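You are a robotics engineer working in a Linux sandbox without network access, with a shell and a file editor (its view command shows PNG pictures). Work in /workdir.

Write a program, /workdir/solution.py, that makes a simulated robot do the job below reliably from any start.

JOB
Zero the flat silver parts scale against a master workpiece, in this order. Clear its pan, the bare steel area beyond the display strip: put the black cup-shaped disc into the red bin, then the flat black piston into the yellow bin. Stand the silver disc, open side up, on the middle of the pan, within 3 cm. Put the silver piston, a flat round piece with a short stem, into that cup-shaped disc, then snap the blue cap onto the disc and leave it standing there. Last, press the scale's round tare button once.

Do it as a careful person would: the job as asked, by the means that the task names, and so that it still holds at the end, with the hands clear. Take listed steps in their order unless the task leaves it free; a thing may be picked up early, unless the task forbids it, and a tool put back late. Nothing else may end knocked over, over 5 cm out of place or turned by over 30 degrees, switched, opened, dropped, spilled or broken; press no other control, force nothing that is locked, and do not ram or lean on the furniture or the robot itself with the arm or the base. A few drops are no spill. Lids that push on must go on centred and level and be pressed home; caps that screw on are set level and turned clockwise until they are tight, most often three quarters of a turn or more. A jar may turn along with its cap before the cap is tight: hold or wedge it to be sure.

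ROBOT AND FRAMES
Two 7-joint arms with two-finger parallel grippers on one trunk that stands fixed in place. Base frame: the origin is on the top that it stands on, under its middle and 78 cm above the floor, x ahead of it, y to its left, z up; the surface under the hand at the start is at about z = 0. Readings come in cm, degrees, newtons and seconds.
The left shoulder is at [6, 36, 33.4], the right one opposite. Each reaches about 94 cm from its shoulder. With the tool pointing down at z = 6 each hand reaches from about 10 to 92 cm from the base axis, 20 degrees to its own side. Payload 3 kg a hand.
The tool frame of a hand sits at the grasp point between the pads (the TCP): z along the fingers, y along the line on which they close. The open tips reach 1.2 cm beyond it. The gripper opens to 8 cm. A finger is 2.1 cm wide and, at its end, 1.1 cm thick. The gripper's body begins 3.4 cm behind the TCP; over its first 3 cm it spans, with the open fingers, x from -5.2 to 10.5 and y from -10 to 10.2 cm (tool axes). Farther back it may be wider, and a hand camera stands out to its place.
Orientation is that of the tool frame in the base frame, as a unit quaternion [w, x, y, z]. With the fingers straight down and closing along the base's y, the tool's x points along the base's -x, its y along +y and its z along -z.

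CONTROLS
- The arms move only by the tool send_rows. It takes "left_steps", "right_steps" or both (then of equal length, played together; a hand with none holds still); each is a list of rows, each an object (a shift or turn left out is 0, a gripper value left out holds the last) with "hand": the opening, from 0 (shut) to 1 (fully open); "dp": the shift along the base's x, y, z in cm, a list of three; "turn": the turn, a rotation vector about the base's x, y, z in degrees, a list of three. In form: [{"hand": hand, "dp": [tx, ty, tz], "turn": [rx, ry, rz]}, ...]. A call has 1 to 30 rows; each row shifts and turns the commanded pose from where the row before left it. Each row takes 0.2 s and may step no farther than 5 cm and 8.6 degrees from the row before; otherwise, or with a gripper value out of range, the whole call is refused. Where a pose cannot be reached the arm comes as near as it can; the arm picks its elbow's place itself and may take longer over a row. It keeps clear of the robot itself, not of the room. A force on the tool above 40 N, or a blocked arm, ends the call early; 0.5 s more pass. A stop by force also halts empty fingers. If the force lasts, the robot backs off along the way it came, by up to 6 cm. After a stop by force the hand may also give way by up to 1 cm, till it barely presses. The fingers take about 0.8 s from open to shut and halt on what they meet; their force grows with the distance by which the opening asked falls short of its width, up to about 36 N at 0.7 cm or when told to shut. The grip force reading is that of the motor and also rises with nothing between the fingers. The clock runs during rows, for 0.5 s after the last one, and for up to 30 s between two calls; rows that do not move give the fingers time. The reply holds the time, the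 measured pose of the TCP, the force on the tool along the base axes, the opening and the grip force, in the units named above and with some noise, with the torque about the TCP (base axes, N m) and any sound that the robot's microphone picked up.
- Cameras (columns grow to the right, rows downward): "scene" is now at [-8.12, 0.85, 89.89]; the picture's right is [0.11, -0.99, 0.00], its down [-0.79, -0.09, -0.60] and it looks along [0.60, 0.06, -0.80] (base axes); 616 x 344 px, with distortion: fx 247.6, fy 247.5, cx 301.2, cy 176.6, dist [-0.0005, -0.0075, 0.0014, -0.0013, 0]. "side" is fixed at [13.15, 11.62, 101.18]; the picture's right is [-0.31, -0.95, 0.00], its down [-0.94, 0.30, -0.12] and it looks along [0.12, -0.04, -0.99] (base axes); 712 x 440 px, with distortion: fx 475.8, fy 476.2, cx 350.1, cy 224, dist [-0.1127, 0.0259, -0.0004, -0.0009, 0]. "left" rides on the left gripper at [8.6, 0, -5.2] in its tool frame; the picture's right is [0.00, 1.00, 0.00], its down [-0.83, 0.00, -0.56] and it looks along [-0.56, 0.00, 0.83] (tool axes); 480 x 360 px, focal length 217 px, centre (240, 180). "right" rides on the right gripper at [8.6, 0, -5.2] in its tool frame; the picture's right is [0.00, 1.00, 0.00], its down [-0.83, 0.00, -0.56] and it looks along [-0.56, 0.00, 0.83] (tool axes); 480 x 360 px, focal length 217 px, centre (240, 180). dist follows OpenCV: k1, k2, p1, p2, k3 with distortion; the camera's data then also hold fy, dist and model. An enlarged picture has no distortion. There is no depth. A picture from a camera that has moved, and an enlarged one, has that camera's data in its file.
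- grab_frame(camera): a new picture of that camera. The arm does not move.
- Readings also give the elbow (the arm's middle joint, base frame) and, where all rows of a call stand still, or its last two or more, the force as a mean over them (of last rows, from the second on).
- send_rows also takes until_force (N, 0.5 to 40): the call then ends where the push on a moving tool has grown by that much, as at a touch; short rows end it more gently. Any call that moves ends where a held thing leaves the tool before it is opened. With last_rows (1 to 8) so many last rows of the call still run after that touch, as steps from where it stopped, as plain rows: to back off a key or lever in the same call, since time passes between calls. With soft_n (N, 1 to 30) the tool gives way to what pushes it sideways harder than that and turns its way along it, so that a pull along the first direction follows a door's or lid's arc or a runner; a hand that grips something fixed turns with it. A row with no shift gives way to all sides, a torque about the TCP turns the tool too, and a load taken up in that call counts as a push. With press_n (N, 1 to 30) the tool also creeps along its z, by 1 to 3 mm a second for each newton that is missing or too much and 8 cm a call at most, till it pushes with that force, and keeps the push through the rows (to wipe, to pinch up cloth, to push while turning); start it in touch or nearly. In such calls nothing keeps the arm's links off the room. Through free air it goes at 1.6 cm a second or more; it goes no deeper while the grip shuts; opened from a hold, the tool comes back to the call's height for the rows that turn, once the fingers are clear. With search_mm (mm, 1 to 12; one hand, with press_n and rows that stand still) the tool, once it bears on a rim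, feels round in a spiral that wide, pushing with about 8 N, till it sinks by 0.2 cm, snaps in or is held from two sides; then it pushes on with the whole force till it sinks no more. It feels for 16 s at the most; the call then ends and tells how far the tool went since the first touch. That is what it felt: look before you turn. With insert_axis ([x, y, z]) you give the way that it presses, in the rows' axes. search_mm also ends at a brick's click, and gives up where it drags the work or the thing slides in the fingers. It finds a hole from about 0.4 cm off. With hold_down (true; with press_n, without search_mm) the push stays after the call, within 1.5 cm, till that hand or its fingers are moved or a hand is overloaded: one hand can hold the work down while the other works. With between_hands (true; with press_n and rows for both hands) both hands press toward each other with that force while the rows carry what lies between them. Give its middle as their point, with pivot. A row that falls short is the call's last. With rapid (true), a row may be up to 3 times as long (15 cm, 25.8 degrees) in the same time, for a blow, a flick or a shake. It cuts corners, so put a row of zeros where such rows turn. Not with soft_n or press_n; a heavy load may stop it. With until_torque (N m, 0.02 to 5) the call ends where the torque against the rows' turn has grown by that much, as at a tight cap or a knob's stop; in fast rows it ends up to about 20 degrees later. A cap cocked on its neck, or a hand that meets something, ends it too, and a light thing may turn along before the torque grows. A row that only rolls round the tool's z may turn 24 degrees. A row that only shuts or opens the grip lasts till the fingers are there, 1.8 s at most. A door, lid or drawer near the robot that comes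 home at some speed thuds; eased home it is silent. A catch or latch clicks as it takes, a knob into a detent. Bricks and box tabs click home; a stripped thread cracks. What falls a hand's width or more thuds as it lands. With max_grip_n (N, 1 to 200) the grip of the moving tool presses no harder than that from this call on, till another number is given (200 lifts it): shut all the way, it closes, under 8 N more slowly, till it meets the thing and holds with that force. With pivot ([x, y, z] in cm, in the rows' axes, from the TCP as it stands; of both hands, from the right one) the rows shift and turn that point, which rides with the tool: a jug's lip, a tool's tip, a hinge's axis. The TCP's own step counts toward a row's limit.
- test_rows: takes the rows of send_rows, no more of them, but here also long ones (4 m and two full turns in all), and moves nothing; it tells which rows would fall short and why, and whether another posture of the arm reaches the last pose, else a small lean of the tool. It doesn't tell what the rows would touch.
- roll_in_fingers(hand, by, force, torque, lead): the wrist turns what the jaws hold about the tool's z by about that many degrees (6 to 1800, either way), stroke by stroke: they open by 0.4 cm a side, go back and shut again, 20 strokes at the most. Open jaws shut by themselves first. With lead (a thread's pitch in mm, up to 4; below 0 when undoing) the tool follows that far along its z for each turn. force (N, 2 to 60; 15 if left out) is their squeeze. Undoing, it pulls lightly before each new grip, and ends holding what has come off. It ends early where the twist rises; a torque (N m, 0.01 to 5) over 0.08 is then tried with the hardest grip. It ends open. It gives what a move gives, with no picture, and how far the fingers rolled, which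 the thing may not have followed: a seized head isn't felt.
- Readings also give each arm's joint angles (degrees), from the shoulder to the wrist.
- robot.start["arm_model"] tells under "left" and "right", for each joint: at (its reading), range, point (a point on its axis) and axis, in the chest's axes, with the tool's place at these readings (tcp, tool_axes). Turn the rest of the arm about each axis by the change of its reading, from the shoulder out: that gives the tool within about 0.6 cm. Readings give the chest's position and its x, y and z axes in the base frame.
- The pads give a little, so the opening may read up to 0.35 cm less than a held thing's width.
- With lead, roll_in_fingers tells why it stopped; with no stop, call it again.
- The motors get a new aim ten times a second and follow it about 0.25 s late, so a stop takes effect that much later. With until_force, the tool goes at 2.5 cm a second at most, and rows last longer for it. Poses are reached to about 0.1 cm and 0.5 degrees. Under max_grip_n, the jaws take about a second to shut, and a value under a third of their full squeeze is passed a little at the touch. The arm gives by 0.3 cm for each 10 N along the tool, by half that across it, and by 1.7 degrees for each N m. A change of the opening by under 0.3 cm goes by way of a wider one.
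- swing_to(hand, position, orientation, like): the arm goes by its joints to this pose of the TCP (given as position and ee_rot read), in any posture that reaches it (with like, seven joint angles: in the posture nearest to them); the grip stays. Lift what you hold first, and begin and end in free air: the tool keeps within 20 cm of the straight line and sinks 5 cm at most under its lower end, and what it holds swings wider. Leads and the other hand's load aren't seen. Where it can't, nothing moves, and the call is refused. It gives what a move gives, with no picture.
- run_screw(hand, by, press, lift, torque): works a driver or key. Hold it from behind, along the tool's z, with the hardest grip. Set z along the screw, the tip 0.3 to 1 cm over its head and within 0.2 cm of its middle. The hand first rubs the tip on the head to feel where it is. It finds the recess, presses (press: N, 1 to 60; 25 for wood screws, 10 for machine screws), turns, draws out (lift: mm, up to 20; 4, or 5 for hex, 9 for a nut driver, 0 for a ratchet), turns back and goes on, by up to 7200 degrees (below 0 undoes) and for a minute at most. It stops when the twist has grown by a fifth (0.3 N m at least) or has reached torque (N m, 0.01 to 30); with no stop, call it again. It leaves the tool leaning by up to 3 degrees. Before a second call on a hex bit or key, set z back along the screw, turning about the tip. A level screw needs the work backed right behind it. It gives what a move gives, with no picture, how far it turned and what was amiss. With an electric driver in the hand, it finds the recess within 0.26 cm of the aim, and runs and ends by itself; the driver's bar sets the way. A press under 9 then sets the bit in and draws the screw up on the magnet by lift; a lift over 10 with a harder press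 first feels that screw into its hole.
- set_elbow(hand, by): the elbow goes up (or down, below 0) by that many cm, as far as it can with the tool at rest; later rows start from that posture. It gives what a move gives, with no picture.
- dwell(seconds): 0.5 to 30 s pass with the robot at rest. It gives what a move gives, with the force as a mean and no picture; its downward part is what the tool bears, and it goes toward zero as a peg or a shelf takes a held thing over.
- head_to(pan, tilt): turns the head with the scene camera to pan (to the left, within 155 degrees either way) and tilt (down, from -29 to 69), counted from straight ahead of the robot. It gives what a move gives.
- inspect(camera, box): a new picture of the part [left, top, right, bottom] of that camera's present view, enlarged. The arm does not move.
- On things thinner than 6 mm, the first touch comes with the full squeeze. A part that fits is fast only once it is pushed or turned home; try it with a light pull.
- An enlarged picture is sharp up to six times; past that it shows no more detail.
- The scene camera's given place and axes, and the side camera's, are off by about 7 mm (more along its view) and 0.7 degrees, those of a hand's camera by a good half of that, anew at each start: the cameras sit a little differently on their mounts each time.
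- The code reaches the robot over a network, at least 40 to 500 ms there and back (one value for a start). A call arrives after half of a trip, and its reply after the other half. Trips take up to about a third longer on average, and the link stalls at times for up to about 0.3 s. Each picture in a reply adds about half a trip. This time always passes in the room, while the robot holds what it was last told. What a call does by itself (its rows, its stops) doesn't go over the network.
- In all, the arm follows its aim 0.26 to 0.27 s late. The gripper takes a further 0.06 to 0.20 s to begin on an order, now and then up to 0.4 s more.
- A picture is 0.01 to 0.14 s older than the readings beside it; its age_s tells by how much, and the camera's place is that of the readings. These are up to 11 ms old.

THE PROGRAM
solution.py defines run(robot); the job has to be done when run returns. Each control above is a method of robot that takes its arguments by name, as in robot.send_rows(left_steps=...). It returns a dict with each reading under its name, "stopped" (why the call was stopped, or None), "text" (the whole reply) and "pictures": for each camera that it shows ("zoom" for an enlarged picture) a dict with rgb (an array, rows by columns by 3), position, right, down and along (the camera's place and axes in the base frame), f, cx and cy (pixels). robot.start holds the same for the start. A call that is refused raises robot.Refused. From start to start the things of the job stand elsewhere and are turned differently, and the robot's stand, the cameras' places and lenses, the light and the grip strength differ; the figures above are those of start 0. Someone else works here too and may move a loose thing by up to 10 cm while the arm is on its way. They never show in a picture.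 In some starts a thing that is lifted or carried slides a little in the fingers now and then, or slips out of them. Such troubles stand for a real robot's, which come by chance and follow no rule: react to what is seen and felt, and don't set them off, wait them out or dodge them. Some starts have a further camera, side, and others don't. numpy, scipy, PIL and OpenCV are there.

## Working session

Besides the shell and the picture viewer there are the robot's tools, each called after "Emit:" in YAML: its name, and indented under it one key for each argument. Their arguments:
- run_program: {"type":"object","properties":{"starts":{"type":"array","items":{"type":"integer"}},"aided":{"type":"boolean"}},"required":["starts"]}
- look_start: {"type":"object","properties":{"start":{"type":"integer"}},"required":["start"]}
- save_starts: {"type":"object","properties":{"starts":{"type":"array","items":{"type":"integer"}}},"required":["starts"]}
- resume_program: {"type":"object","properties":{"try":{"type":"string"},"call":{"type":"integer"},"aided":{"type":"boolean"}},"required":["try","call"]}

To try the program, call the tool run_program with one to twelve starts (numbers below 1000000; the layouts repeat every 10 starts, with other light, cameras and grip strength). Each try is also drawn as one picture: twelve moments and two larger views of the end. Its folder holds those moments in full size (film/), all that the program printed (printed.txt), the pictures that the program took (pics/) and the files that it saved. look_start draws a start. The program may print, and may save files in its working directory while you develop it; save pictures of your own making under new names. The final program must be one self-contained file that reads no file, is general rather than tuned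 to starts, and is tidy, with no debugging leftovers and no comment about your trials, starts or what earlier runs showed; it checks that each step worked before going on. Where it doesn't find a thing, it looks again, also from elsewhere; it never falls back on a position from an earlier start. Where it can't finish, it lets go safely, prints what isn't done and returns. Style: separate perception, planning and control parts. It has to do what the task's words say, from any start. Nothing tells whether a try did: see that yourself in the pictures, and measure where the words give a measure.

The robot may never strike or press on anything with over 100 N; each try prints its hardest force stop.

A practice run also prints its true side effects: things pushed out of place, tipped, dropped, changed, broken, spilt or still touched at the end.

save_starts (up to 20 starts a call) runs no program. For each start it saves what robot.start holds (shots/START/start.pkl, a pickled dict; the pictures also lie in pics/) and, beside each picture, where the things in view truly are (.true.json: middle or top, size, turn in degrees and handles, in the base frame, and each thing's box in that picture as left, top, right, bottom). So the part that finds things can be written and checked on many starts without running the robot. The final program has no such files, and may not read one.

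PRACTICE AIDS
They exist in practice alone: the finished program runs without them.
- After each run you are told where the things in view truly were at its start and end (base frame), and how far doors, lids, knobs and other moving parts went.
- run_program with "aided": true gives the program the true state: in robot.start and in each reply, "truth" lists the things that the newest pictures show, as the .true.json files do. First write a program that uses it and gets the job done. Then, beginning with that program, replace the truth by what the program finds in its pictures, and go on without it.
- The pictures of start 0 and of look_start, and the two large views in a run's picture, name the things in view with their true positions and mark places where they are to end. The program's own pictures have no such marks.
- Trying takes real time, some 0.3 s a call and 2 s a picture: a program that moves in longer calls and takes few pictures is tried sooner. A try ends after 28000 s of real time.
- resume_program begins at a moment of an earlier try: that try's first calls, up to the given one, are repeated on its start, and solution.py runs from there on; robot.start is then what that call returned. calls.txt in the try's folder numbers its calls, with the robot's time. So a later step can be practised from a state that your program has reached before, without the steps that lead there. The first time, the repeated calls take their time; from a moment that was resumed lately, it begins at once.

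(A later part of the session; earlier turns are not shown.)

```bash
cd /workdir; sed -n 1,360p src/d_ctrl.py
```

```text
# ======================================================================================
# Control
# ======================================================================================

GRIP_FORCE = 25
ATTEMPTS = 6
TRAVEL_HEIGHT = 8.0     # an empty hand keeps its fingertips above the bins
PARKED = {side: Pose(np.array([34.0, 57.0 * sign, 42.0]), 20.0 * sign) for side, sign in OUTWARD.items()}
PARKED_JOINTS = [-37, -40, 0, 141, 0, 78, -17]
VANTAGES = ((31, 0, 28), (53, 4, 36), (38, 20, 30), (38, -18, 30), (24, 0, 26), (40, 4, 38), (60, -6, 38))


class Setback(Exception):
    """A step did not go as planned; it may be tried again."""


class Arm:
    """One arm with its fingers and its camera."""

    def __init__(self, robot, side, readings):
        self.robot, self.side, self.readings = robot, side, readings
        self.mount = None       # the camera's mount error, once it has been measured
        self.load = None
        self.sounds = []

    def reading(self, name):
        return self.readings[f"{self.side}_{name}"]

    @property
    def point(self):
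        return np.array(self.reading("position"), float)

    @property
    def opening(self):
        return max(self.reading("grip_width"), 0.0)

    @property
    def axes(self):
        """The tool's axes, from the joint angles, which are read more finely than its quaternion."""
        model, turn = self.robot.start["arm_model"][self.side], Rotation.identity()
        for axis, at, now in zip(model["axis"], model["at"], self.reading("joint angles")):
            turn = turn * Rotation.from_rotvec(np.multiply(axis, now - at) / np.linalg.norm(axis), degrees=True)
        return np.transpose(self.readings["chest axes"]) @ turn.as_matrix() @ np.transpose(model["tool_axes"])

    @property
    def pose(self):
        axes, middle = self.axes, bearing(self.side, self.point) - 45 * OUTWARD[self.side]
        yaw = np.degrees(np.arctan2(-axes[0, 1], axes[1, 1]))
        return Pose(self.point, middle + (yaw - middle + 180) % 360 - 180, np.degrees(np.arctan2(-axes[2, 0], -axes[2, 2])))

    @property
    def contorted(self):
        """Whether the shoulder has wound itself up to near the end of its travel."""
        return np.abs(self.reading("joint angles")[:3]).max() > 135

    def call(self, control, **arguments):
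        try:
            reply = control(**arguments)
        except self.robot.Refused as refusal:
            raise Setback(f"a move was refused ({refusal})") from refusal
        self.readings.update(reply)
        self.sounds += [line for line in reply["text"].splitlines() if line.startswith("heard")]
        LOG("J", self.side, np.round(self.reading("joint angles")).astype(int).tolist(), self.point.round(1).tolist())
        return reply

    def send(self, rows, **options):
        """Play rows; gives why they were stopped, or None."""
        for first in range(0, len(rows), 30):
            reply = self.call(self.robot.send_rows, **{f"{self.side}_steps": rows[first:first + 30]}, **options)
            if reply["stopped"] and "as much as was asked" not in reply["stopped"] or "out of reach" in reply["text"]: LOG("TEXT", reply["stopped"], [l for l in reply["text"].splitlines() if "reach" in l or "heard" in l], self.point, self.opening)  # LOG
            if reply["stopped"] or "out of reach" in reply["text"]:
                return reply["stopped"]
        return None

    def rows_through(self, poses, most_shift=4.5, most_turn=8.0):
        rows, point, axes = [], self.point, self.axes
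        for pose in poses:
            shift, turn = pose.point - point, Rotation.from_matrix(pose.axes @ axes.T).as_rotvec(degrees=True)
            count = int(max(np.linalg.norm(shift) / most_shift, np.linalg.norm(turn) / most_turn)) + 1
            rows += [{"dp": (shift / count).tolist(), "turn": (turn / count).tolist()}] * count
            point, axes = pose.point, pose.axes
        return rows

    def can_follow(self, poses):
        samples = [poses[k] for k in np.unique(np.linspace(0, len(poses) - 1, 30).round().astype(int))]
        try:
            verdict = self.robot.test_rows(**{f"{self.side}_steps": self.rows_through(samples, np.inf, np.inf)})["text"]
        except self.robot.Refused:
            return False
        if "every row is in reach" not in verdict: LOG("TEST", self.side, poses[-1], verdict[:400].replace("\n", " "))  # LOG
        return "every row is in reach" in verdict

    def follow(self, poses):
        """Go through poses; tells whether the last one was reached."""
        stopped = self.send(self.rows_through(poses) + [{}, {}])
        self.check_load()
        if stopped:
            raise Setback(f"the {self.side} arm was stopped ({stopped})")
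        return np.linalg.norm(self.point - poses[-1].point) < 0.6

    def move(self, pose):
        if not self.follow(sweep(self.pose, pose)):
            raise Setback(f"the {self.side} arm fell short")

    def ease(self, poses, force, step=0.1):
        """Go slowly through poses until something pushes back; tells whether something did."""
        stopped = self.send(self.rows_through(poses, step, 2.0), until_force=force)
        self.check_load()
        return bool(stopped)

    def feel(self, shift, force, step=0.1):
        count = int(np.linalg.norm(shift) / step) + 1
        stopped = self.send([{"dp": (np.asarray(shift) / count).tolist()}] * count, until_force=force)
        self.check_load()
        return bool(stopped)

    def unwind(self):
        """Rise, and swing by the joints into the parking pose with the arm untwisted."""
        self.send(self.rows_through([self.pose.raised_to(30)]))
        parked = PARKED[self.side]
        self.call(self.robot.swing_to, hand=self.side, position=parked.point.tolist(), like=PARKED_JOINTS,
                  orientation=np.roll(Rotation.from_matrix(parked.axes).as_quat(), 1).tolist())
        self.check_load()

    def grip(self, width):
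        self.send([{"hand": float(np.clip(width / 8, 0, 1))}, {}], max_grip_n=GRIP_FORCE)

    def check_load(self):
        if self.load and (self.opening < 0.5 * SHAPES[self.load.name].grip_width or "left the" in self.readings["text"]):
            name, self.load = self.load.name, None
            raise Setback(f"the {name} slipped out of the fingers")

    def held(self):
        """The foot and the axis of the load, in the base frame."""
        return self.point + self.axes @ self.load.foot, self.axes @ self.load.axis

    def view(self, picture, with_load=True):
        margin = 0.35 if self.mount is None else 0.05
        hidden = [box_points(np.subtract(lower, margin), np.add(upper, margin), 9)
                  for lower, upper in (PALM, *finger_boxes(self.opening))]
        if self.load and with_load:
            hidden.append(self.load.foot + 1.08 * (self.load.points() - self.load.foot))
        return View(picture, np.zeros(6) if self.mount is None else self.mount,
                    [self.point + points @ self.axes.T for points in hidden])

    def picture(self):
        return self.view(self.robot.grab_frame(camera=self.side)["pictures"][self.side])

    def enlarged(self, box):
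        return self.view(self.robot.inspect(camera=self.side, box=[int(round(v)) for v in box])["pictures"]["zoom"])

    def close_up(self, points):
        """An enlarged picture that holds the points."""
        lens = self.robot.start["pictures"][self.side]
        size = np.array(lens["rgb"].shape[1::-1])
        axes = dict(zip(("right", "down", "along"), np.array(CAMERA_AXES) @ self.axes.T))
        pixels = self.view({**lens, **axes, "position": self.point + self.axes @ CAMERA_PLACE}).project(points)
        half = size / 2 * np.clip((np.ptp(pixels, axis=0) / size).max(), 1 / 6, 1)
        middle = np.clip((pixels.min(0) + pixels.max(0)) / 2, half, size - half)
        return self.enlarged([*(middle - half), *(middle + half)])

    def survey(self, in_detail):
        """The camera's whole view and, in detail, its four quarters enlarged."""
        whole = self.picture()
        height, width = whole.rgb.shape[:2]
        return [whole] + [self.enlarged([x * width, y * height, (x + 0.55) * width, (y + 0.55) * height])
                          for x in (0, 0.45) for y in (0, 0.35) if in_detail]


class Job:
    def __init__(self, robot):
        readings = dict(robot.start)
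        self.arms = {side: Arm(robot, side, readings) for side in SHOULDERS}
        self.arm = self.arms["right"]
        self.world = World()
        self.tare_clicked = False

    def heard(self, sound):
        return any(sound in line for arm in self.arms.values() for line in arm.sounds)

    # ---- moving about ----

    def take_route(self, goal, lowest, onward):
        """Tells whether the hand got there."""
        arm = self.arm
        routes = plan_routes(arm.side, self.world, arm.opening, arm.load, arm.pose, goal, lowest)
        for route in itertools.islice(routes, 20):
            if arm.can_follow(route + sweep(goal, onward or goal)):
                return arm.follow([pose for k, pose in enumerate(route) if pose.point[2] < 24 or k % 2] + [goal])
        LOG("no way", arm.pose, goal)
        return False

    def reach(self, goal, lowest, onward):
        """Try for a pose by a free way, such that the arm can go on from there to the pose `onward`."""
        arrived = self.take_route(goal, lowest, onward)
        if not arrived and self.arm.contorted:
            LOG("UNWIND")
            self.arm.unwind()
            arrived = self.take_route(goal, max(lowest, TRAVEL_HEIGHT), onward)
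        if not arrived:
            self.world.unreached.append((self.arm.side, goal))
        return arrived

    def travel(self, goal, lowest=TRAVEL_HEIGHT, onward=None):
        if not self.reach(goal, lowest, onward):
            raise Setback(f"the {self.arm.side} hand did not get to its place")

    def park(self):
        self.travel(PARKED[self.arm.side], lowest=14)

    def use(self, side):
        if side != self.arm.side:
            self.park()
            self.arm = self.arms[side]

    def side_costs(self):
        return {side: 3.0 * (side != self.arm.side) for side in SHOULDERS}

    # ---- looking ----

    def survey_from(self, x, y, z, in_detail):
        """Look down from a place above the table; gives the views and the middle of what they show."""
        options = [(0.1 * abs(pitch + 15) + 0.02 * abs(yaw) + 0.2 * abs(dx) + 0.2 * abs(dy), Pose(np.array([x + dx, y + dy, z]), yaw, pitch))
                   for dx in (0, 6, 12) for dy in (0, -8, 8) for yaw in (0, -30, 30) for pitch in (-15, -25, 0)]
        _, pose = best_stance(self.arm.side, Obstacles(self.world), tool_points(self.arm.side, 8), options, approach=(0,))
        if pose is None:
            return None, None
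        self.travel(pose, lowest=20)
        return self.arm.survey(in_detail), pose.point[:2]

    def sight(self, name, foot, view=None, slack=1.2):
        """Where the part stands, if a close picture shows it upright near this place."""
        shape = SHAPES[name]
        view = view or self.arm.close_up(shape.hull(foot, slack))
        view = view.behind(self.world.screens(foot, view.origin))
        rough = self.arm.mount is None
        seen = fit_round(view, shape, foot, slack=slack, depth=1.5 if rough else 0.3)
        LOG("sight", name, foot.round(2), "->", seen.foot.round(2), round(seen.score, 2))
        if seen.score < shape.least_score or abs(seen.foot[2] - foot[2]) > (2.5 if rough else 0.8):
            return None
        return settled(view, shape, seen, foot[2])

    def spot(self, name, views, centre):
        """Pick the part out of a survey and confirm it in a close picture."""
        shape = SHAPES[name]
        for foot in self.world.candidates(views, name, centre):
            view = self.arm.close_up(shape.hull(foot, 1.2))
            foot = self.sight(name, foot, view)
            if foot is not None and (foot[2] > 0 or face_colour(view, shape, Sighting(foot, UP, 1)) == shape.colour):
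                self.world.parts[name] = np.r_[foot[:2], self.world.floor(foot)]
                return True
        return False

    def search(self, names=(), near=None):
        """Survey from one place after another until the fixtures and the named parts are found."""
        world = self.world
        for name in names:
            world.parts.pop(name, None)
        nearby = () if near is None else ((near[0], near[1], 24), (near[0] + 8, near[1] - 6, 30))
        for vantage in nearby + VANTAGES:
            views, centre = self.survey_from(*vantage, in_detail=not set(names) <= set(world.parts))
            if views is None:
                continue
            world.note_fixtures(views, centre)
            if world.scale:
                for name in names:
                    if name not in world.parts:
                        self.spot(name, views, centre)
            LOG("survey", vantage, world.scale, world.pallet, world.bins, {k: v.round(1).tolist() for k, v in world.parts.items()})
            missing = [name for name in names if name not in world.parts] + world.missing()
            if not missing:
                return
        raise Setback(f"cannot find the {', '.join(missing)}")

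    def watch_fixtures(self):
        """Check in passing that the bins and the scale stand where they stood; tells whether one had to be sought."""
        world, view = self.world, self.arm.picture()
        if any(np.linalg.norm(view.origin - place) < 3 for place in world.misleading):
            return False
        before = world.fixtures()
        for colour in world.follow_bins(view):
            del world.bins[colour]
        if world.follow_scale(view):
            world.scale = None
        gone = world.missing()
        if gone:
            LOG("gone", gone)
            self.search(near=before[gone[0]].middle)
            if all(flat_distance(before[name].middle, world.fixtures()[name].middle) < 1.5 for name in gone):
                world.misleading.append(view.origin)
        return bool(gone)

    def look_from_above(self, point, distance=HOVER + 2):
        pose = plan_look(self.arm.side, self.world, point, self.arm.pose.yaw, self.arm.opening, distance)
        if pose is None:
            raise Setback("there is no free place to look from")
        self.travel(pose)

    def locate(self, name, near):
        """Find a part again: first where it should be, then wherever it is."""
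        foot = self.world.parts.get(name)
        if foot is not None:
            self.look_from_above(foot + SHAPES[name].height * UP)
            foot = self.sight(name, foot, slack=1.5)
        if foot is None:
            self.search([name], near)
        else:
            self.world.parts[name] = foot

    def calibrate(self):
        """Measure the mount error of the arm's camera by looking at one part from several sides."""
        arm, world, looks = self.arm, self.world, []
        arm.grip(6)
        name, poses = plan_camera_check(arm.side, world, arm.opening)
        shape, foot = SHAPES[name], world.parts[name]
        if len(poses) < 5 or np.ptp([pose.yaw for pose in poses]) < 80:
            raise Setback("there is too little room to check the camera")
        for pose in poses:
            self.travel(pose)
            view = arm.close_up(shape.hull(foot, 1.0))
            seen = fit_round(view.behind(world.screens(foot, view.origin)), shape, foot, slack=1.5, depth=1.5)
            if seen.score < shape.least_score:
                self.search([name], near=foot)
                raise Setback(f"the {name} was not where it had been seen")
            looks.append((view.picture, (seen.foot + shape.face[1] * UP - view.origin) @ view.axes))
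        mount, misfits = fit_mount(looks, foot[2] + shape.face[1])
        LOG("calibrated", name, arm.side, mount[:3].round(2), np.degrees(mount[3:]).round(2), (10 * misfits).round(2))
        if np.sort(misfits)[-2] > 0.07:
            raise Setback("the looks for checking the camera do not agree")
        arm.mount = mount

    # ---- handling ----

    def take(self, name, spots, tilt=0):
        """Grasp a part in a way that suits the spots where it is to go."""
        world = self.world
        for _ in range(ATTEMPTS):
            if name not in world.parts:
                self.search([name], near=self.arm.point)
            side, grasp = plan_grasp(world, name, spots(), tilt, self.side_costs())
            LOG("plan", name, side, grasp)
            if side is None:
                self.search([name], near=world.parts[name])
                raise Setback(f"there is no room to grasp the {name}")
            self.use(side)
            if self.arm.mount is None:
                self.calibrate()
            self.arm.grip(open_width(name))
            self.travel(grasp.backed(HOVER), onward=grasp)
            if self.watch_fixtures():
                continue
            expected, foot = world.parts[name], self.sight(name, world.parts[name])
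            if foot is None:
                self.search([name], near=expected)
                continue
            world.parts[name], grasp = foot, grasp.shifted(foot - expected)
            if Obstacles(world, world.parts_at(foot)).gaps(grasp, tool_points(side, open_width(name))).min() > -0.15:
                return self.close_on(name, grasp)
        raise Setback(f"could not get at the {name}")
```

```bash
cd /workdir; sed -n 360,700p src/d_ctrl.py
```

```text
    def close_on(self, name, grasp):
        arm, shape, expected = self.arm, SHAPES[name], self.world.parts[name]
        arm.move(grasp.backed(shape.height + FINGER_TIP + 0.6 - shape.grip_height))
        foot = self.sight(name, expected, slack=0.5)
        try:
            if foot is None:
                raise Setback(f"the {name} was no longer under the fingers")
            grasp = grasp.shifted(foot - expected)
            if arm.feel(grasp.point - arm.point, 4, step=0.25) and arm.point[2] > grasp.point[2] + 0.2:
                self.world.unreached.append((arm.side, grasp))
                raise Setback(f"the hand met something on its way to the {name}")
            arm.grip(0)
            LOG("gripped", name, arm.opening, (arm.point - grasp.point).round(2))
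            if abs(arm.opening - shape.grip_width + 0.1) > 0.35:
                arm.grip(open_width(name))
                raise Setback(f"the fingers did not get hold of the {name}")
        except Setback:
            arm.move(grasp.backed(HOVER))
            raise
        arm.load = Load(name, (foot - arm.point) @ arm.axes * [1, 0, 1], UP @ arm.axes)
        del self.world.parts[name]

    def measure_load(self, also=np.zeros((0, 3))):
        """See how the part sits in the fingers, in a picture that also holds these points; gives the picture."""
        arm, name = self.arm, self.arm.load.name
        shape, (foot, axis) = SHAPES[name], arm.held()
        picture = arm.close_up(np.vstack([shape.hull(foot, 0.5), shape.hull(foot - MOST_SLIDE * axis), also])).picture
        seen = fit_round(arm.view(picture, with_load=False), shape, foot, axis, slack=1.4, depth=1.2, tilts=[arm.axes[:, 1]])
        DUMP("load", name, picture, arm.mount, arm.point, arm.axes, arm.opening, foot, axis)  # LOG
        LOG("load", name, ((seen.foot - foot) @ arm.axes).round(2), round(seen.tilt, 1), round(seen.score, 2))
        if seen.score < shape.least_score - 0.07:
            raise Setback(f"cannot see how the {name} sits in the fingers")
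        arm.load = Load(name, (seen.foot - arm.point) @ arm.axes, seen.axis @ arm.axes)
        return picture

    def carry(self, spots, above=MOST_SLIDE + 0.3, tilt=0):
        """Bring the load to a height over the best of the spots; gives the pose in which it would rest there."""
        arm = self.arm
        for _ in range(ATTEMPTS):
            _, pose = plan_release(arm.side, self.world, arm.load, spots, arm.pose.yaw, tilt)
            if pose is None:
                break
            if self.reach(pose.shifted(above * UP), min(arm.point[2], pose.point[2]) + 0.7, pose):
                return pose
        raise Setback(f"there is no room to put the {arm.load.name} down")

    def let_go(self):
        arm = self.arm
        arm.load = None
        arm.grip(arm.opening + 1.0)
        arm.move(arm.pose.backed(3))

    def set_down(self, pose):
        """Lower the load until it rests on something, a little below the pose at most, and let go."""
        arm = self.arm
        if not arm.feel(pose.point + 0.8 * UP - arm.point, 3, step=0.3):
            arm.feel(-1.1 * UP, 3)
        LOG("set down", (arm.point - pose.point).round(2))
        name, foot = arm.load.name, arm.held()[0]
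        if arm.point[2] > pose.point[2] + MOST_SLIDE + 0.2:
            self.world.taken.append(foot)
            arm.move(arm.pose.shifted(1.5 * UP))
            raise Setback(f"the {name} met something on its way down")
        self.world.parts[name] = np.r_[foot[:2], self.world.floor(foot)]
        self.let_go()

    def put_aside(self):
        """Stand whatever is held on the nearest free place."""
        if self.arm.load:
            self.set_down(self.carry(free_spots(self.world, self.arm.held()[0]), tilt=20))

    def insert(self, name, depth, leans):
        """Take a part to the silver disc, lead it `depth` into the bore at one of the leans, and let go."""
        world, disc = self.world, SHAPES["silver disc"]

        def spots():
            return [(0.0, world.parts["silver disc"] + disc.height * UP)]

        self.take(name, spots)
        arm = self.arm
        for _ in range(ATTEMPTS):
            pose, cup = self.carry(spots()), world.parts["silver disc"]
            picture = self.measure_load(also=cup + tube_points(2.6, 2, 2.5))
            seen = fit_round(arm.view(picture), disc, cup, slack=1.0)
            LOG("cup", (seen.foot - cup).round(3), round(seen.score, 2))
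            if seen.score < disc.least_score - 0.1:
                del world.parts["silver disc"]
                raise Setback("the silver disc is no longer in its place")
            world.parts["silver disc"], mouth = seen.foot, seen.foot + disc.height * UP
            way = plan_entry(arm.side, world, arm.load, mouth, pose.yaw, depth, leans)
            arm.move(way[0])
            blocked = arm.ease(way, 3.5, step=0.14)
            foot = arm.held()[0]
            LOG("entry", name, round(way[0].pitch - way[-1].pitch), (foot - mouth).round(2), arm.readings["stopped"] and arm.readings["stopped"][:18])
            if mouth[2] - foot[2] > (0.55 if blocked else 0.3) * depth:
                world.parts["silver disc"] = np.r_[foot[:2], cup[2]]
                return self.let_go()
            arm.move(arm.pose.shifted(1.2 * UP))
        raise Setback(f"the {name} does not go into the silver disc")

    def rest_fingers_over(self, point, opening=0):
        """Bring the fingers over a point that they are to press; gives the pose in which they would touch it."""
        side, pose = plan_press(self.world, point, opening, self.side_costs())
        if pose is None:
            raise Setback("there is no room to press")
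        self.use(side)
        self.arm.grip(4)
        self.travel(pose.backed(HOVER), onward=pose)
        return pose

    # ---- the steps of the job ----

    def look_round(self):
        for side in ("right", "left"):
            self.arm = self.arms[side]
            self.arm.move(self.arm.pose.raised_to(32))
        self.use("right")
        self.search(["blue cap", "black disc", "black piston", "silver disc", "silver piston"])

    def is_in_bin(self, name, colour):
        place = self.world.bins[colour]
        self.look_from_above(place.middle, distance=15)
        self.watch_fixtures()
        place, foot = self.world.bins[colour], self.world.parts.pop(name, None)
        if foot is not None:
            foot = self.sight(name, foot, slack=2.0)
        if foot is None:
            foot = dark_thing_in_bin(self.arm.close_up(place.middle + tube_points(9, 0, BIN_TOP)), colour, place)
        if foot is not None:
            self.world.parts[name] = foot
        return foot is not None and place.covers(foot, BIN_HALF, -0.5)

    def put_in_bin(self, name, colour):
        world = self.world

        def spots():
            return bin_spots(world.bins[colour])

        if (name not in world.parts or world.bins[colour].covers(world.parts[name], BIN_HALF)) and self.is_in_bin(name, colour):
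            return
        self.take(name, spots, tilt=20)
        for _ in range(ATTEMPTS):
            planned = world.bins[colour].middle
            pose = self.carry(spots(), BIN_TOP + MOST_SLIDE + 0.3, tilt=20)
            if not self.watch_fixtures() and flat_distance(planned, world.bins[colour].middle) < 1.0:
                LOG("bin pose", pose, self.arm.side)
                self.set_down(pose)
                if self.is_in_bin(name, colour):
                    return
                break
        raise Setback(f"the {name} is not in the {colour} bin")

    def disc_is_on_pan(self, within):
        """Look whether the silver disc stands on the middle of the pan."""
        self.locate("silver disc", near=self.world.pan_middle())
        self.watch_fixtures()
        return flat_distance(self.world.parts["silver disc"], self.world.pan_middle()) < within

    def stand_disc(self):
        world = self.world

        def spots():
            return [(0.0, world.pan_middle())]

        self.take("silver disc", spots)
        for _ in range(ATTEMPTS):
            pose = self.carry(spots())
            self.measure_load()
            if not self.watch_fixtures() and abs(self.arm.load.upright_pitch - pose.pitch) < 6:
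                self.set_down(self.arm.load.pose_for(world.pan_middle(), pose.yaw, pose.pitch))
                if self.disc_is_on_pan(1.5):
                    return
                break
        raise Setback("the silver disc is not on the middle of the pan")

    def keep_disc_on_pan(self):
        if not self.disc_is_on_pan(2.2):
            self.stand_disc()

    def look_on_disc(self, name, most_sunk):
        """Note the part's place if it lies on the silver disc's rim."""
        rim = self.world.parts["silver disc"] + SHAPES["silver disc"].height * UP
        view = self.arm.close_up(SHAPES[name].hull(rim, 1.5))
        seen = fit_round(view, SHAPES[name], rim - 0.2 * UP, slack=1.8, depth=0.5, tilts=np.eye(3)[:2])
        LOG("on disc", name, (seen.foot - rim).round(2), round(seen.tilt, 1), round(seen.score, 2))
        if seen.score > SHAPES[name].least_score + 0.05 and seen.foot[2] > rim[2] - most_sunk:
            self.world.parts[name] = seen.foot
            return seen
        return None

    def press_into_bore(self):
        """Press one finger into the silver disc; gives how far over the disc's foot its tip came to rest."""
        cup, disc = self.world.parts["silver disc"], SHAPES["silver disc"]
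        pose = self.rest_fingers_over(cup + disc.height * UP, opening=4)
        arm = self.arm
        arm.move(pose.backed(2.2))
        arm.ease([pose.backed(-1.1)], 3)
        if arm.point[2] < pose.point[2] + 1.0:
            arm.ease([pose.backed(-1.1)], 30)
        height = disc.height + arm.point[2] - pose.point[2]
        LOG("poked", height.round(2), arm.reading("wrist_force"))
        arm.move(pose.backed(3))
        return height

    def piston_is_seated(self):
        """Look whether the piston lies on the disc's floor. Where that is not seen, feel for its stem,
        which also presses down a piston that has jammed in the bore at a slant."""
        for _ in range(ATTEMPTS):
            self.keep_disc_on_pan()
            cup = self.world.parts["silver disc"]
            seen = fit_round(self.arm.close_up(SHAPES["silver disc"].hull(cup, 0.2)), SEATED_PISTON, cup, slack=0.15)
            LOG("seated", (seen.foot - cup).round(2), round(seen.score, 2))
            if seen.score > SEATED_PISTON.least_score:
                return True
            if self.look_on_disc("silver piston", 0.25):
                return False
            proud = self.press_into_bore() - SEATED_PISTON.face[1]
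            if proud < 0.12:
                return proud > -0.2
        return False

    def put_piston_in(self):
        if {"silver piston", "silver disc"} <= set(self.world.parts) or not self.piston_is_seated():
            self.insert("silver piston", 0.6, leans=(20, -20, 15, -15, 10, -10))
            if not self.piston_is_seated():
                raise Setback("the silver piston does not lie in the disc")

    def cap_is_seated(self):
        """Look whether the cap lies level and centred on the disc, with its plug in the bore."""
        world = self.world
        if "silver disc" in world.parts:
            self.look_from_above(world.parts["silver disc"] + 3 * UP)
            seen = self.look_on_disc("blue cap", 0.8)
            if seen:
                sunk = seen.foot[2] - world.parts["silver disc"][2] < CAP_SEAT + 0.17
                if sunk and seen.tilt < 3.5:
                    world.parts["silver disc"] = np.r_[seen.foot[:2], world.parts["silver disc"][2]]
                return sunk and seen.tilt < 3.5
        self.keep_disc_on_pan()
        return False

    def snap_cap_on(self):
        name, world = "blue cap", self.world
        untouched = {name, "silver disc"} <= set(world.parts) and world.parts[name][2] < CAP_SEAT
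        if untouched or not self.cap_is_seated():
            self.insert(name, 0.38, leans=(10, -10))
            if not self.cap_is_seated():
                raise Setback("the blue cap does not lie flat on the disc")
        pose = self.rest_fingers_over(world.parts["silver disc"] + (CAP_SEAT + SHAPES[name].height) * UP)
        arm = self.arm
        arm.grip(0)
        arm.move(pose.shifted(0.6 * UP))
        for force in (16, 24, 32):
            if not arm.feel(-2.0 * UP, force) or self.heard("snap"):
                break
        LOG("pressed", force, (arm.point - pose.point).round(2), arm.reading("wrist_force"), arm.sounds)
        arm.move(pose.backed(3))
        arm.grip(5)
        if not self.cap_is_seated() or not self.heard("snap"):
            raise Setback("the blue cap has not snapped on")

    def scale_reads_zero(self):
        display = self.world.scale.point(DISPLAY, SCALE_TOP)
        self.look_from_above(display, distance=12)
        self.watch_fixtures()
        return display_reads_zero(self.arm.close_up(display + tube_points(4, 0, 0)), self.world.scale)

    def press_tare(self):
        world, name = self.world, "tare button"
        if not self.tare_clicked:
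            button = world.scale.point(TARE_BUTTON, SCALE_TOP)
            pose = self.rest_fingers_over(button + SHAPES[name].height * UP)
            if self.arm.mount is None:
                self.calibrate()
                self.travel(pose.backed(HOVER))
            arm, foot = self.arm, self.sight(name, button)
            if foot is None:
                world.scale = None
                raise Setback("the tare button is not where it was seen")
            pose = pose.shifted(foot - button)
            arm.grip(0)
            arm.move(pose.shifted(1.2 * UP))
            arm.move(pose.shifted(0.6 * UP))
            arm.sounds.clear()
            arm.send([{"dp": [0, 0, -0.05]}] * 26 + [{"dp": [0, 0, 0.3]}] * 2, until_force=4.5, last_rows=2)
            LOG("tare", arm.readings["stopped"], arm.sounds, (arm.point - pose.point).round(2))
            self.tare_clicked = any("click" in line for line in arm.sounds)
            arm.move(pose.backed(3))
            arm.grip(6)
        if not self.scale_reads_zero():
            raise Setback("the scale does not read zero")

    # ---- the whole job ----

    def attempt(self, step):
        """Do a step, trying again after setbacks; tells whether it was done."""
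        for _ in range(ATTEMPTS):
            try:
                if step != self.look_round and self.world.missing():
                    self.search()
                self.put_aside()
                step()
                return True
            except Setback as setback:
                print(f"Setback: {setback}.")
                LOG("SETBACK", setback, self.arm.point, self.arm.readings["clock"])
        return False

    def lower_and_let_go(self):
        if self.arm.load:
            self.arm.feel(-self.arm.held()[0][2] * UP, 3, step=0.3)
            self.let_go()

    def withdraw(self):
        """Let go of whatever is still held and take the hand clear."""
        for action in (self.put_aside, self.lower_and_let_go, self.park):
            try:
                action()
            except Setback as setback:
                print(f"While withdrawing: {setback}.")

    def run(self):
        steps = (("look round", self.look_round),
                 ("put the black disc into the red bin", lambda: self.put_in_bin("black disc", "red")),
                 ("put the black piston into the yellow bin", lambda: self.put_in_bin("black piston", "yellow")),
                 ("stand the silver disc on the pan", self.stand_disc),
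                 ("put the silver piston into the disc", self.put_piston_in),
                 ("snap the blue cap on", self.snap_cap_on),
                 ("press the tare button", self.press_tare))
        undone = [text for text, _ in itertools.dropwhile(lambda step: self.attempt(step[1]), steps)]
        self.withdraw()
        print(f"Not done: {'; '.join(undone)}." if undone else "Done.")


def run(robot):
    Job(robot).run()
```

```bash
cd /workdir; cat src/b_see.py
```

```text
# ======================================================================================
# Perception
# ======================================================================================

class View:
    """A picture without distortion, with its camera. `mount` corrects the camera's given pose
    (shift and rotation vector in its own axes); `hidden` are point sets whose hulls block the view."""

    def __init__(self, picture, mount=np.zeros(6), hidden=()):
        self.picture = picture
        self.rgb = picture["rgb"]
        u, _, vt = np.linalg.svd(np.column_stack([picture[k] for k in ("right", "down", "along")]))
        self.origin = picture["position"] + u @ vt @ mount[:3]
        self.axes = u @ vt @ Rotation.from_rotvec(mount[3:]).as_matrix()
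        self.focal = picture["f"]
        self.centre = np.array([picture["cx"], picture["cy"]]) - 0.5
        self.mount, self.hidden = mount, hidden
        self._clear = None

    def behind(self, screens):
        """The same view with more of it hidden."""
        return View(self.picture, self.mount, [*self.hidden, *screens])

    def project(self, points):
        local = np.tensordot(np.asarray(points, float) - self.origin, self.axes, 1)
        return self.centre + self.focal * local[..., :2] / np.maximum(local[..., 2:], 0.1)

    def pixels_per_cm(self, point):
        return self.focal / np.linalg.norm(point - self.origin)

    def clear(self):
        """Zero where the picture is hidden, else one."""
        if self._clear is None:
            self._clear = np.ones(self.rgb.shape[:2], np.float32)
            for corners in self.hidden:
                hull = cv2.convexHull(self.project(corners).round().astype(np.int32))
                cv2.fillConvexPoly(self._clear, hull, 0)
            self._clear = cv2.erode(self._clear, np.ones((5, 5)), borderValue=0)
        return self._clear

    def sample(self, image, points):
        pixels = np.atleast_2d(self.project(points)).astype(np.float32)
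        values = cv2.remap(image, pixels[..., 0], pixels[..., 1], cv2.INTER_LINEAR)
        return values.reshape(np.shape(points)[:-1] + image.shape[2:])

    def sees(self, points):
        return self.sample(self.clear(), points) > 0.99


class Grid:
    """A level raster; its rows run along x and its columns along y."""

    def __init__(self, centre, half, step):
        self.step = step
        self.x, self.y = (np.arange(c - h, c + h + step / 2, step)
                          for c, h in zip(centre, np.broadcast_to(half, 2)))

    def points(self, z=0.0):
        return np.stack(np.broadcast_arrays(self.x[:, None], self.y[None], z), -1)

    def peak(self, scores):
        i, j = np.unravel_index(np.argmax(scores), scores.shape)
        return float(scores[i, j]), self.x[i], self.y[j]


def edge_field(image, blur):
    """Per pixel, the edge's strength (saturating at one) along twice the angle of its normal."""
    smooth = cv2.GaussianBlur(np.sqrt(image.astype(np.float32) + 4), (0, 0), blur)
    across = cv2.Sobel(smooth, cv2.CV_32F, 1, 0, scale=blur / 8)
    down = cv2.Sobel(smooth, cv2.CV_32F, 0, 1, scale=blur / 8)
    aa, dd, ad = (across ** 2).sum(-1), (down ** 2).sum(-1), (across * down).sum(-1)
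    strength = np.sqrt(aa + dd)
    return np.dstack([aa - dd, 2 * ad]) / (strength * (strength + 0.25) + 1e-6)[..., None]


def level_edges(views, grid, z):
    """The edge field that the views show on the level z; sharper views count for more."""
    points = grid.points(z)
    total, weight = np.zeros(points.shape[:2] + (2,), np.float32), np.zeros(points.shape[:2], np.float32)
    for view in views:
        seen = cv2.erode(view.sees(points).astype(np.float32), np.ones((5, 5))) * view.focal ** 2
        if seen.any():
            rows, columns = (np.flatnonzero(seen.any(axis)) for axis in (1, 0))
            part = np.s_[max(rows[0] - 2, 0):rows[-1] + 3, max(columns[0] - 2, 0):columns[-1] + 3]
            shrink = view.pixels_per_cm(points[rows[len(rows) // 2], columns[len(columns) // 2]]) * grid.step
            image = cv2.GaussianBlur(view.rgb, (0, 0), shrink / 2) if shrink > 1.3 else view.rgb
            total[part] += edge_field(view.sample(image, points[part]), 0.9) * seen[part][..., None]
            weight += seen
    return total / np.maximum(weight, 1)[..., None]


def outline_match(field, grid, outlines, yaw=0.0):
    """For each cell, how well the weighted closed outlines fit the edge field when centred there."""
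    reach = int(max(np.linalg.norm(line, axis=1).max() for line, _ in outlines) / grid.step) + 2
    kernel = np.zeros((2 * reach + 1, 2 * reach + 1), np.complex64)
    for line, weight in outlines:
        cells = line @ turned(yaw)[:2, :2].T / grid.step + reach
        tangent = (np.roll(cells, -1, 0) - np.roll(cells, 1, 0)) @ [1j, 1]
        np.add.at(kernel, tuple(cells.round().astype(int).T), -(tangent / abs(tangent)) ** 2 * weight / len(line))
    return correlate(field[..., 0] + 1j * field[..., 1], kernel, "same", "fft").real


def best_place(grid, yaws, scores_at):
    (score, x, y), yaw = max((grid.peak(scores_at(yaw)), yaw) for yaw in yaws)
    return Place(x, y, yaw), score


def descend(cost, start, steps, tolerance):
    start = np.asarray(start, float)
    simplex = np.vstack([start, start + np.diag(steps)])
    return minimize(cost, start, method="Nelder-Mead",
                    options=dict(initial_simplex=simplex, xatol=tolerance, fatol=np.inf, maxfev=600))


SCALE_OUTLINES = [(oblong(SCALE_HALF, SCALE_CORNER), 0.6), (oblong(DISPLAY_HALF, 0, DISPLAY), 0.25),
                  (circle(SHAPES["tare button"].radius, TARE_BUTTON), 0.15)]


def find_scale(views, centre, reach, yaws=range(-180, 180, 4)):
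    """The likeliest place of the scale within `reach` of a centre, and its score."""
    for step in (0.25, 0.1):
        grid = Grid(centre, reach + 12, step)
        field = level_edges(views, grid, SCALE_TOP)
        within = np.hypot(grid.x[:, None] - centre[0], grid.y - centre[1]) <= reach
        place, score = best_place(grid, yaws, lambda yaw: within * outline_match(field, grid, SCALE_OUTLINES, yaw))
        centre, reach, yaws = place.middle, 0.6, place.yaw + np.arange(-3, 3.5)
    return place, score


def find_pallet(views, centre, half):
    outlines = [(oblong(PALLET_HALF), 0.5)]
    outlines += [(circle(PALLET_HOLE_RADIUS, np.multiply(PALLET_HOLE, signs)), 0.125)
                 for signs in itertools.product((-1, 1), repeat=2)]
    grid = Grid(centre, half, 0.25)
    field = level_edges(views, grid, PALLET_TOP)
    return best_place(grid, range(-12, 13, 2), lambda yaw: outline_match(field, grid, outlines, yaw))


def colour_mask(rgb, colour):
    hue, saturation, value = cv2.split(cv2.cvtColor(cv2.GaussianBlur(rgb, (0, 0), 0.8), cv2.COLOR_RGB2HSV))
    middle, spread, least = {"red": (0, 22, 70), "yellow": (48, 17, 80), "blue": (200, 25, 60)}[colour]
    off = np.abs((2.0 * hue - middle + 180) % 360 - 180)
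    return ((off < spread) & (saturation > least) & (value > 22)).astype(np.float32)


def filled(mask):
    """The mask without its gaps, holes and bays."""
    closed = cv2.morphologyEx(mask, cv2.MORPH_CLOSE, np.ones((7, 7))).astype(np.uint8)
    outlines, _ = cv2.findContours(closed, cv2.RETR_EXTERNAL, cv2.CHAIN_APPROX_SIMPLE)
    for outline in outlines:
        cv2.fillConvexPoly(closed, cv2.convexHull(outline), 1)
    return closed.astype(np.float32)


def level_colour(view, grid, colour, levels):
    """One where the view shows the colour on all levels, minus one where it does not, else zero."""
    mask, has, lacks = filled(colour_mask(view.rgb, colour)), False, False
    for z in levels:
        seen, coloured = view.sees(grid.points(z)), view.sample(mask, grid.points(z)) > 0.5
        has, lacks = has | (seen & coloured), lacks | (seen & ~coloured)
    return np.where(lacks, -1, has).astype(np.float32)


def bin_outline(view, place):
    """Where in the picture a bin at this place would be; its low end is at its +x."""
    profile = ((-BIN_HALF[0], 0), (-BIN_HALF[0], BIN_TOP), (BIN_SLOPE_START, BIN_TOP),
               (BIN_HALF[0], BIN_LOW_END), (BIN_HALF[0], 0))
    corners = np.array([(x, y, z) for x, z in profile for y in (-BIN_HALF[1], BIN_HALF[1])])
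    pixels = view.project(corners @ turned(place.yaw).T + place.middle)
    hull = cv2.convexHull(np.round(16 * np.clip(pixels, -2000, 2000)).astype(np.int32))
    return cv2.fillConvexPoly(np.zeros(view.rgb.shape[:2], np.uint8), hull, 1, cv2.LINE_8, 4) > 0


def find_bin(view, colour, centre, half):
    """The bin's place, and the share of it that the picture bears out."""
    grid = Grid(centre, half, 0.4)
    field = level_colour(view, grid, colour, (0.0, BIN_LOW_END))
    cells = Grid((0, 0), 11.2, grid.step).points()

    def scores_at(yaw):
        inside, near = (Place(0, 0, yaw).covers(cells, BIN_HALF, margin) for margin in (0, 1.5))
        return correlate(field, (2.0 * inside - near).astype(np.float32), "same", "fft")

    rough, _ = best_place(grid, np.arange(0.1, 180, 6), scores_at)
    votes = (2 * filled(colour_mask(view.rgb, colour)) - 1) * view.clear()
    fits = [descend(lambda p: -votes[bin_outline(view, Place(*p))].sum(), [rough.x, rough.y, yaw], [1, 1, 6], 0.05)
            for yaw in (rough.yaw, rough.yaw + 180)]
    place = Place(*min(fits, key=lambda fit: fit.fun).x)
    return place, float(field[place.covers(grid.points(), BIN_HALF, -0.5)].sum() * grid.step ** 2
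                        / (4 * np.prod(np.subtract(BIN_HALF, 0.5))))


def dark_thing_in_bin(view, colour, place):
    """The place of a dark thing that lies in the bin, whichever way up, or None."""
    grid = Grid(place.middle, 9, 0.1)
    points = grid.points(BIN_FLOOR + 0.8)
    inside = place.covers(points, BIN_HALF, -0.3) & view.sees(points)
    mask = colour_mask(view.rgb, colour)
    other = view.sample(filled(mask) - mask, points) > 0.5
    value = view.sample(view.rgb.max(-1), points)
    dark = inside & other & (value < np.percentile(value[inside], 70)) if inside.any() else inside
    dark = cv2.morphologyEx(dark.astype(np.uint8), cv2.MORPH_OPEN, np.ones((4, 4))) > 0
    LOG("dark area", dark.sum() * grid.step ** 2)
    return np.median(grid.points(BIN_FLOOR)[dark], axis=0) if dark.sum() * grid.step ** 2 > 2.0 else None


def round_scores(views, shape, grid, floor):
    """For each cell, how much it looks as if the shape stood there on the level `floor`."""
    scores = 0
    for z in {mark[1] for mark in shape.marks}:
        outlines = [(circle(radius), weight) for radius, height, weight in shape.marks if height == z]
        field = level_edges(views, grid, floor + z)
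        scores = scores + cv2.dilate(outline_match(field, grid, outlines), np.ones((3, 3)))
    if shape.colour == "blue":
        blue = level_colour(views[0], grid, "blue", (floor + shape.height,))
        scores = scores + 0.3 * (cv2.blur(blue, (int(shape.radius / grid.step),) * 2) - 1)
    return scores


def peaks(grid, scores, least, apart=2.0, most=4):
    """The best few places of a score map, as (score, x, y)."""
    scores, found = scores.copy(), []
    while len(found) < most and scores.max() > least:
        found.append(grid.peak(cv2.blur(scores, (3, 3))))
        scores[np.hypot(grid.x[:, None] - found[-1][1], grid.y - found[-1][2]) < apart] = -1
    return found


@dataclass(frozen=True)
class Sighting:
    """A round thing as fitted to one picture."""
    foot: np.ndarray
    axis: np.ndarray
    score: float

    @property
    def tilt(self):
        return float(np.degrees(np.arccos(np.clip(self.axis[2], -1, 1))))


def frame_about(axis):
    """A rotation matrix whose third column is the axis."""
    return Rotation.align_vectors([axis], [UP])[0].as_matrix()


def visible_edges(view, shape, foot, frame):
    """Points of the shape's edges, with their tangents, that neither it nor the fingers hide."""
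    unit = np.column_stack([circle(1.0), np.zeros(120)])
    points = np.vstack([unit[::1 if radius > 1 else 2] * radius + z * UP for radius, z in shape.edges])
    tangents = np.cross(UP, points)
    sight = (view.origin - foot) @ frame - points
    sight /= np.linalg.norm(sight, axis=1)[:, None]
    probes = points[:, None] + np.arange(0.15, 4, 0.1)[:, None] * sight[:, None]
    radius, z = np.hypot(probes[..., 0], probes[..., 1]), probes[..., 2]
    shown = view.sees(foot + points @ frame.T)
    for inner, outer, bottom, top in shape.solids:
        shown &= ~((radius > inner + 0.04) & (radius < outer - 0.04) & (z > bottom) & (z < top - 0.04)).any(1)
    return points[shown], tangents[shown]


def edge_pixels(view, points, tangents, foot, frame):
    """Where edge points fall in the picture, and twice the angle of their normals as complex numbers."""
    pixels = view.project(foot + np.stack([points, points + 0.01 * tangents]) @ frame.T)
    normals = -((pixels[1] - pixels[0]) @ [1, 1j]) ** 2
    return pixels[0], normals / (np.abs(normals) + 1e-12)


def rough_places(view, shape, foot, frame, slack, depth):
    """The best few places within `slack` across the line of sight and `depth` along it."""
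    ray = foot + shape.face[1] * frame[:, 2] - view.origin
    scale, distance = view.focal / (ray @ view.axes[:, 2]), np.linalg.norm(ray)
    field = edge_field(view.rgb, max(0.025 * scale, 0.8)) @ np.array([1, 1j], np.complex64)
    points, tangents = visible_edges(view, shape, foot, frame)
    rows, columns = (np.arange(n) - n // 2 for n in field.shape)
    within = np.hypot(rows[:, None], columns) < slack * scale
    found, count = [], int(np.ceil(depth / distance / 0.015))
    for stretch in 0.015 * np.arange(-count, count + 1):
        pixels, normals = edge_pixels(view, points, tangents, foot + stretch * ray, frame)
        kernel = np.zeros_like(field)
        np.add.at(kernel, tuple(np.clip(pixels[:, ::-1].round(), 0, np.array(field.shape) - 1).astype(int).T), normals)
        scores = np.where(within, correlate(field, kernel, "same", "fft").real, -np.inf)
        i, j = np.unravel_index(np.argmax(scores), scores.shape)
        across = view.axes[:, :2] @ [columns[j], rows[i]] / scale
        seen = (ray + across) * ray[2] / (ray + across)[2] if depth == 0 else (ray + across) * (1 + stretch)
        found.append((scores[i, j], foot + seen - ray))
    return [place for _, place in sorted(found, key=lambda item: -item[0])[:3]]


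def fit_round(view, shape, foot, axis=UP, slack=1.0, depth=0.0, tilts=()):
    """Fit the shape's edges to a close picture, starting within `slack` of `foot`. Without `depth`
    it keeps its height. It may turn about the axes in `tilts`."""
    foot, frame = np.asarray(foot, float), frame_about(axis)
    ray = foot + shape.face[1] * frame[:, 2] - view.origin
    shifts = frame_about(ray).T * [[1], [1], [0.5 * np.linalg.norm(ray) / shape.radius]] if depth else np.eye(3)[:2]
    tilts = np.array(tilts, float).reshape(-1, 3) / shape.radius
    blurs = (0.024, 0.013)
    fields = [edge_field(view.rgb, max(blur * view.pixels_per_cm(foot), 0.8)) for blur in blurs]

    def refine(start):
        def posed(values):
            axes = Rotation.from_rotvec(values[len(shifts):] @ tilts).as_matrix() @ frame
            return start + values[:len(shifts)] @ shifts + shape.face[1] * (frame - axes)[:, 2], axes

        def misfit(values):
            pixels, normals = edge_pixels(view, points, tangents, *posed(values))
            edges = cv2.remap(field, pixels[None].astype(np.float32), None, cv2.INTER_LINEAR)[0]
            return -np.mean(edges[:, 0] * normals.real + edges[:, 1] * normals.imag)

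        best = np.zeros(len(shifts) + len(tilts))
        for blur, field in zip(blurs, fields):
            points, tangents = visible_edges(view, shape, *posed(best))
            if len(points) < 40:
                return Sighting(foot, axis, 0.0)
            best = descend(misfit, best, np.full(len(best), blur), 0.002).x
        place, axes = posed(best)
        return Sighting(place, axes[:, 2], -misfit(best))

    if len(visible_edges(view, shape, foot, frame)[0]) < 40:
        return Sighting(foot, axis, 0.0)
    return max(map(refine, rough_places(view, shape, foot, frame, slack, depth)), key=lambda seen: seen.score)


def settled(view, shape, sighting, floor):
    """The sighting's foot, slid along the line of sight until it stands on the level `floor`."""
    ray = sighting.foot + shape.face[1] * UP - view.origin
    return sighting.foot + ray * (floor - sighting.foot[2]) / ray[2]


def face_colour(view, shape, sighting):
    """Whether the upper face of a thing on the bare table looks blue, black or silver."""
    def ring(radius, z):
        return sighting.foot + np.column_stack([circle(radius), np.full(120, z)]) @ frame_about(sighting.axis).T

    face, around = ring(*shape.face), ring(shape.radius + 0.9, 0)
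    if view.sample(colour_mask(view.rgb, "blue"), face).mean() > 0.7:
        return "blue"
    grey = cv2.cvtColor(view.rgb, cv2.COLOR_RGB2GRAY)
    return "black" if np.median(view.sample(grey, face)) < 0.68 * np.median(view.sample(grey, around)) else "silver"


def fit_mount(looks, height):
    """A hand camera's mount error from looks at one still point of known height.
    Each look is the picture and the point in the camera's axes. Also gives each look's misfit."""
    def misfits(values):
        errors = []
        for picture, seen in looks:
            view = View(picture, values[:6])
            error = (np.r_[values[6:], height] - view.origin) @ view.axes - seen
            errors.append(error @ frame_about(seen) * [1, 1, 0.1])
        return np.array(errors)

    first = View(looks[0][0])
    prior = 0.01 / np.array([0.5, 0.5, 0.5, 0.008, 0.008, 0.008])
    fit = least_squares(lambda values: np.r_[misfits(values).ravel(), values[:6] * prior],
                        np.r_[np.zeros(6), (first.origin + first.axes @ looks[0][1])[:2]],
                        loss="soft_l1", f_scale=0.015, x_scale=[1, 1, 1, 0.05, 0.05, 0.05, 1, 1])
    return fit.x[:6], np.linalg.norm(misfits(fit.x), axis=1)


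def display_reads_zero(view, scale):
    """Whether the display shows two signs of which the first is a ring: '0 g'."""
    grid = Grid(DISPLAY, np.subtract(DISPLAY_HALF, 0.2), 0.025)
    points = grid.points(SCALE_TOP)[::-1, ::-1] @ turned(scale.yaw).T + scale.middle
    grey = view.sample(cv2.cvtColor(view.rgb, cv2.COLOR_RGB2GRAY), points)
    shade = cv2.morphologyEx(cv2.GaussianBlur(grey, (0, 0), 1), cv2.MORPH_BLACKHAT, np.ones((21, 21)))
    _, ink = cv2.threshold(shade, 0, 255, cv2.THRESH_OTSU)
    contours, links = cv2.findContours(ink, cv2.RETR_CCOMP, cv2.CHAIN_APPROX_SIMPLE)
    boxes = [cv2.boundingRect(contour) for contour in contours]
    signs = sorted((box[0], k) for k, box in enumerate(boxes) if links[0, k, 3] < 0 and box[3] * grid.step > 0.8)
    if len(signs) != 2:
        return False
    first = signs[0][1]
    return any(links[0, k, 3] == first and box[3] > 0.55 * boxes[first][3] for k, box in enumerate(boxes))


class World:
    """What has been seen so far."""

    def __init__(self):
        self.scale = None
        self.pallet = None
        self.bins = {}          # colour: Place
        self.parts = {}         # name: foot
        self.unreached = []     # (side, pose) where an arm has fallen short
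        self.taken = []         # places where something unseen stands
        self.misleading = []    # camera places from which a fixture wrongly seemed to have moved

    def floor(self, points):
        """The height of what a thing would stand on there."""
        return SCALE_TOP * self.scale.covers(points, SCALE_HALF) + BIN_FLOOR * self.in_bins(points)

    def in_bins(self, points):
        return np.any([place.covers(points, BIN_HALF) for place in self.bins.values()], axis=0)

    def pan_middle(self):
        return self.scale.point(PAN_MIDDLE, SCALE_TOP)

    def parts_at(self, point):
        """The parts that stand on, under or over a point."""
        return [name for name, foot in self.parts.items() if flat_distance(foot, point) < SHAPES[name].radius]

    def screens(self, foot, eye):
        """Point sets round what stands between an eye and the part at this place."""
        things = [SHAPES[name].hull(other) for name, other in self.parts.items() if name not in self.parts_at(foot)]
        if foot[2] < SCALE_TOP / 2:
            things.append(np.array([self.scale.point(p, SCALE_TOP) for p in oblong(SCALE_HALF, SCALE_CORNER)[::10]]))
        toward = (eye - foot) * [1, 1, 0] / flat_distance(eye, foot) ** 2
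        things = [points[np.abs((points - foot) @ toward - 0.45) < 0.45] for points in things]
        return [points for points in things if len(points) > 2]

    def fixtures(self):
        return {"scale": self.scale, "conveyor": self.pallet,
                "red bin": self.bins.get("red"), "yellow bin": self.bins.get("yellow")}

    def missing(self):
        return [name for name, place in self.fixtures().items() if place is None]

    def note_fixtures(self, views, centre):
        """Take the scale, the pallet and the bins from a survey, as far as it shows them well."""
        scale, score = find_scale(views, centre, 26)
        if score > (0.55 if self.scale else 0.45):
            self.scale = scale
        if not self.pallet:
            pallet, score = find_pallet(views, (centre[0] + 10, centre[1]), (26, 34))
            LOG("pallet", pallet, round(score, 2))
            self.pallet = pallet if score > 0.36 else None
        for colour in ("red", "yellow"):
            place, share = find_bin(views[0], colour, centre, (30, 50))
            if share > (0.95 if colour in self.bins else 0.8):
                self.bins[colour] = place

    def follow_bins(self, view):
        """Keep up with the bins in a passing view. Gives the colours of those that have left their place."""
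        gone = []
        for colour, old in self.bins.items():
            grid = Grid(old.middle, 9, 0.4)
            there = level_colour(view, grid, colour, (0.0, BIN_LOW_END))[old.covers(grid.points(), BIN_HALF, -1.2)]
            if np.mean(there != 0) > 0.15:
                place, share = find_bin(view, colour, old.middle, 21)
                LOG("follow", colour, place, round(share, 2), np.mean(there < 0).round(2))
                if share > 0.9 and flat_distance(view.origin, place.middle) < view.origin[2]:
                    self.bins[colour] = place
                elif np.mean(there < 0) > 0.2:
                    gone.append(colour)
        return gone

    def follow_scale(self, view):
        """Keep up with the scale in a passing view; tells whether it seems to have left its place."""
        old = self.scale
        there, score_there = find_scale([view], old.middle, 0.6, [old.yaw])
        _, score = find_scale([view], old.middle, 12, old.yaw + np.arange(-24, 25, 4))
        LOG("scale", there, round(score_there, 2), _, round(score, 2))
        if score_there > 0.5:
            self.scale = there
        return score > max(score_there + 0.06, 0.3)

    def candidates(self, views, name, centre):
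        """Places where a survey seems to show the part, the likeliest first."""
        shape, grid = SHAPES[name], Grid(centre, (25, 33), 0.1)
        pan, found = Grid(self.scale.middle, 12, 0.1), []
        for area, floor in ((grid, 0.0), (pan, SCALE_TOP)):
            if floor and shape.colour == "silver" and not {"black disc", "black piston"} <= set(self.parts):
                continue
            points = area.points()
            scores = round_scores(views, shape, area, floor) - 0.2 * self.in_bins(points)
            scores[self.scale.covers(points, SCALE_HALF) != bool(floor)] = -1
            others = {**self.parts, "tare button": self.scale.point(TARE_BUTTON)}
            for other, foot in others.items():
                if other != name:
                    scores[np.linalg.norm((points - foot)[..., :2], axis=-1) < SHAPES[other].radius + 0.6] = -1
            bonus = 0.15 * (shape.colour == "black" and floor > 0)
            found += [(score + bonus, np.array([x, y, floor])) for score, x, y in peaks(area, scores, 0.36)]
        return [foot for _, foot in sorted(found, key=lambda item: -item[0])[:3]]
```

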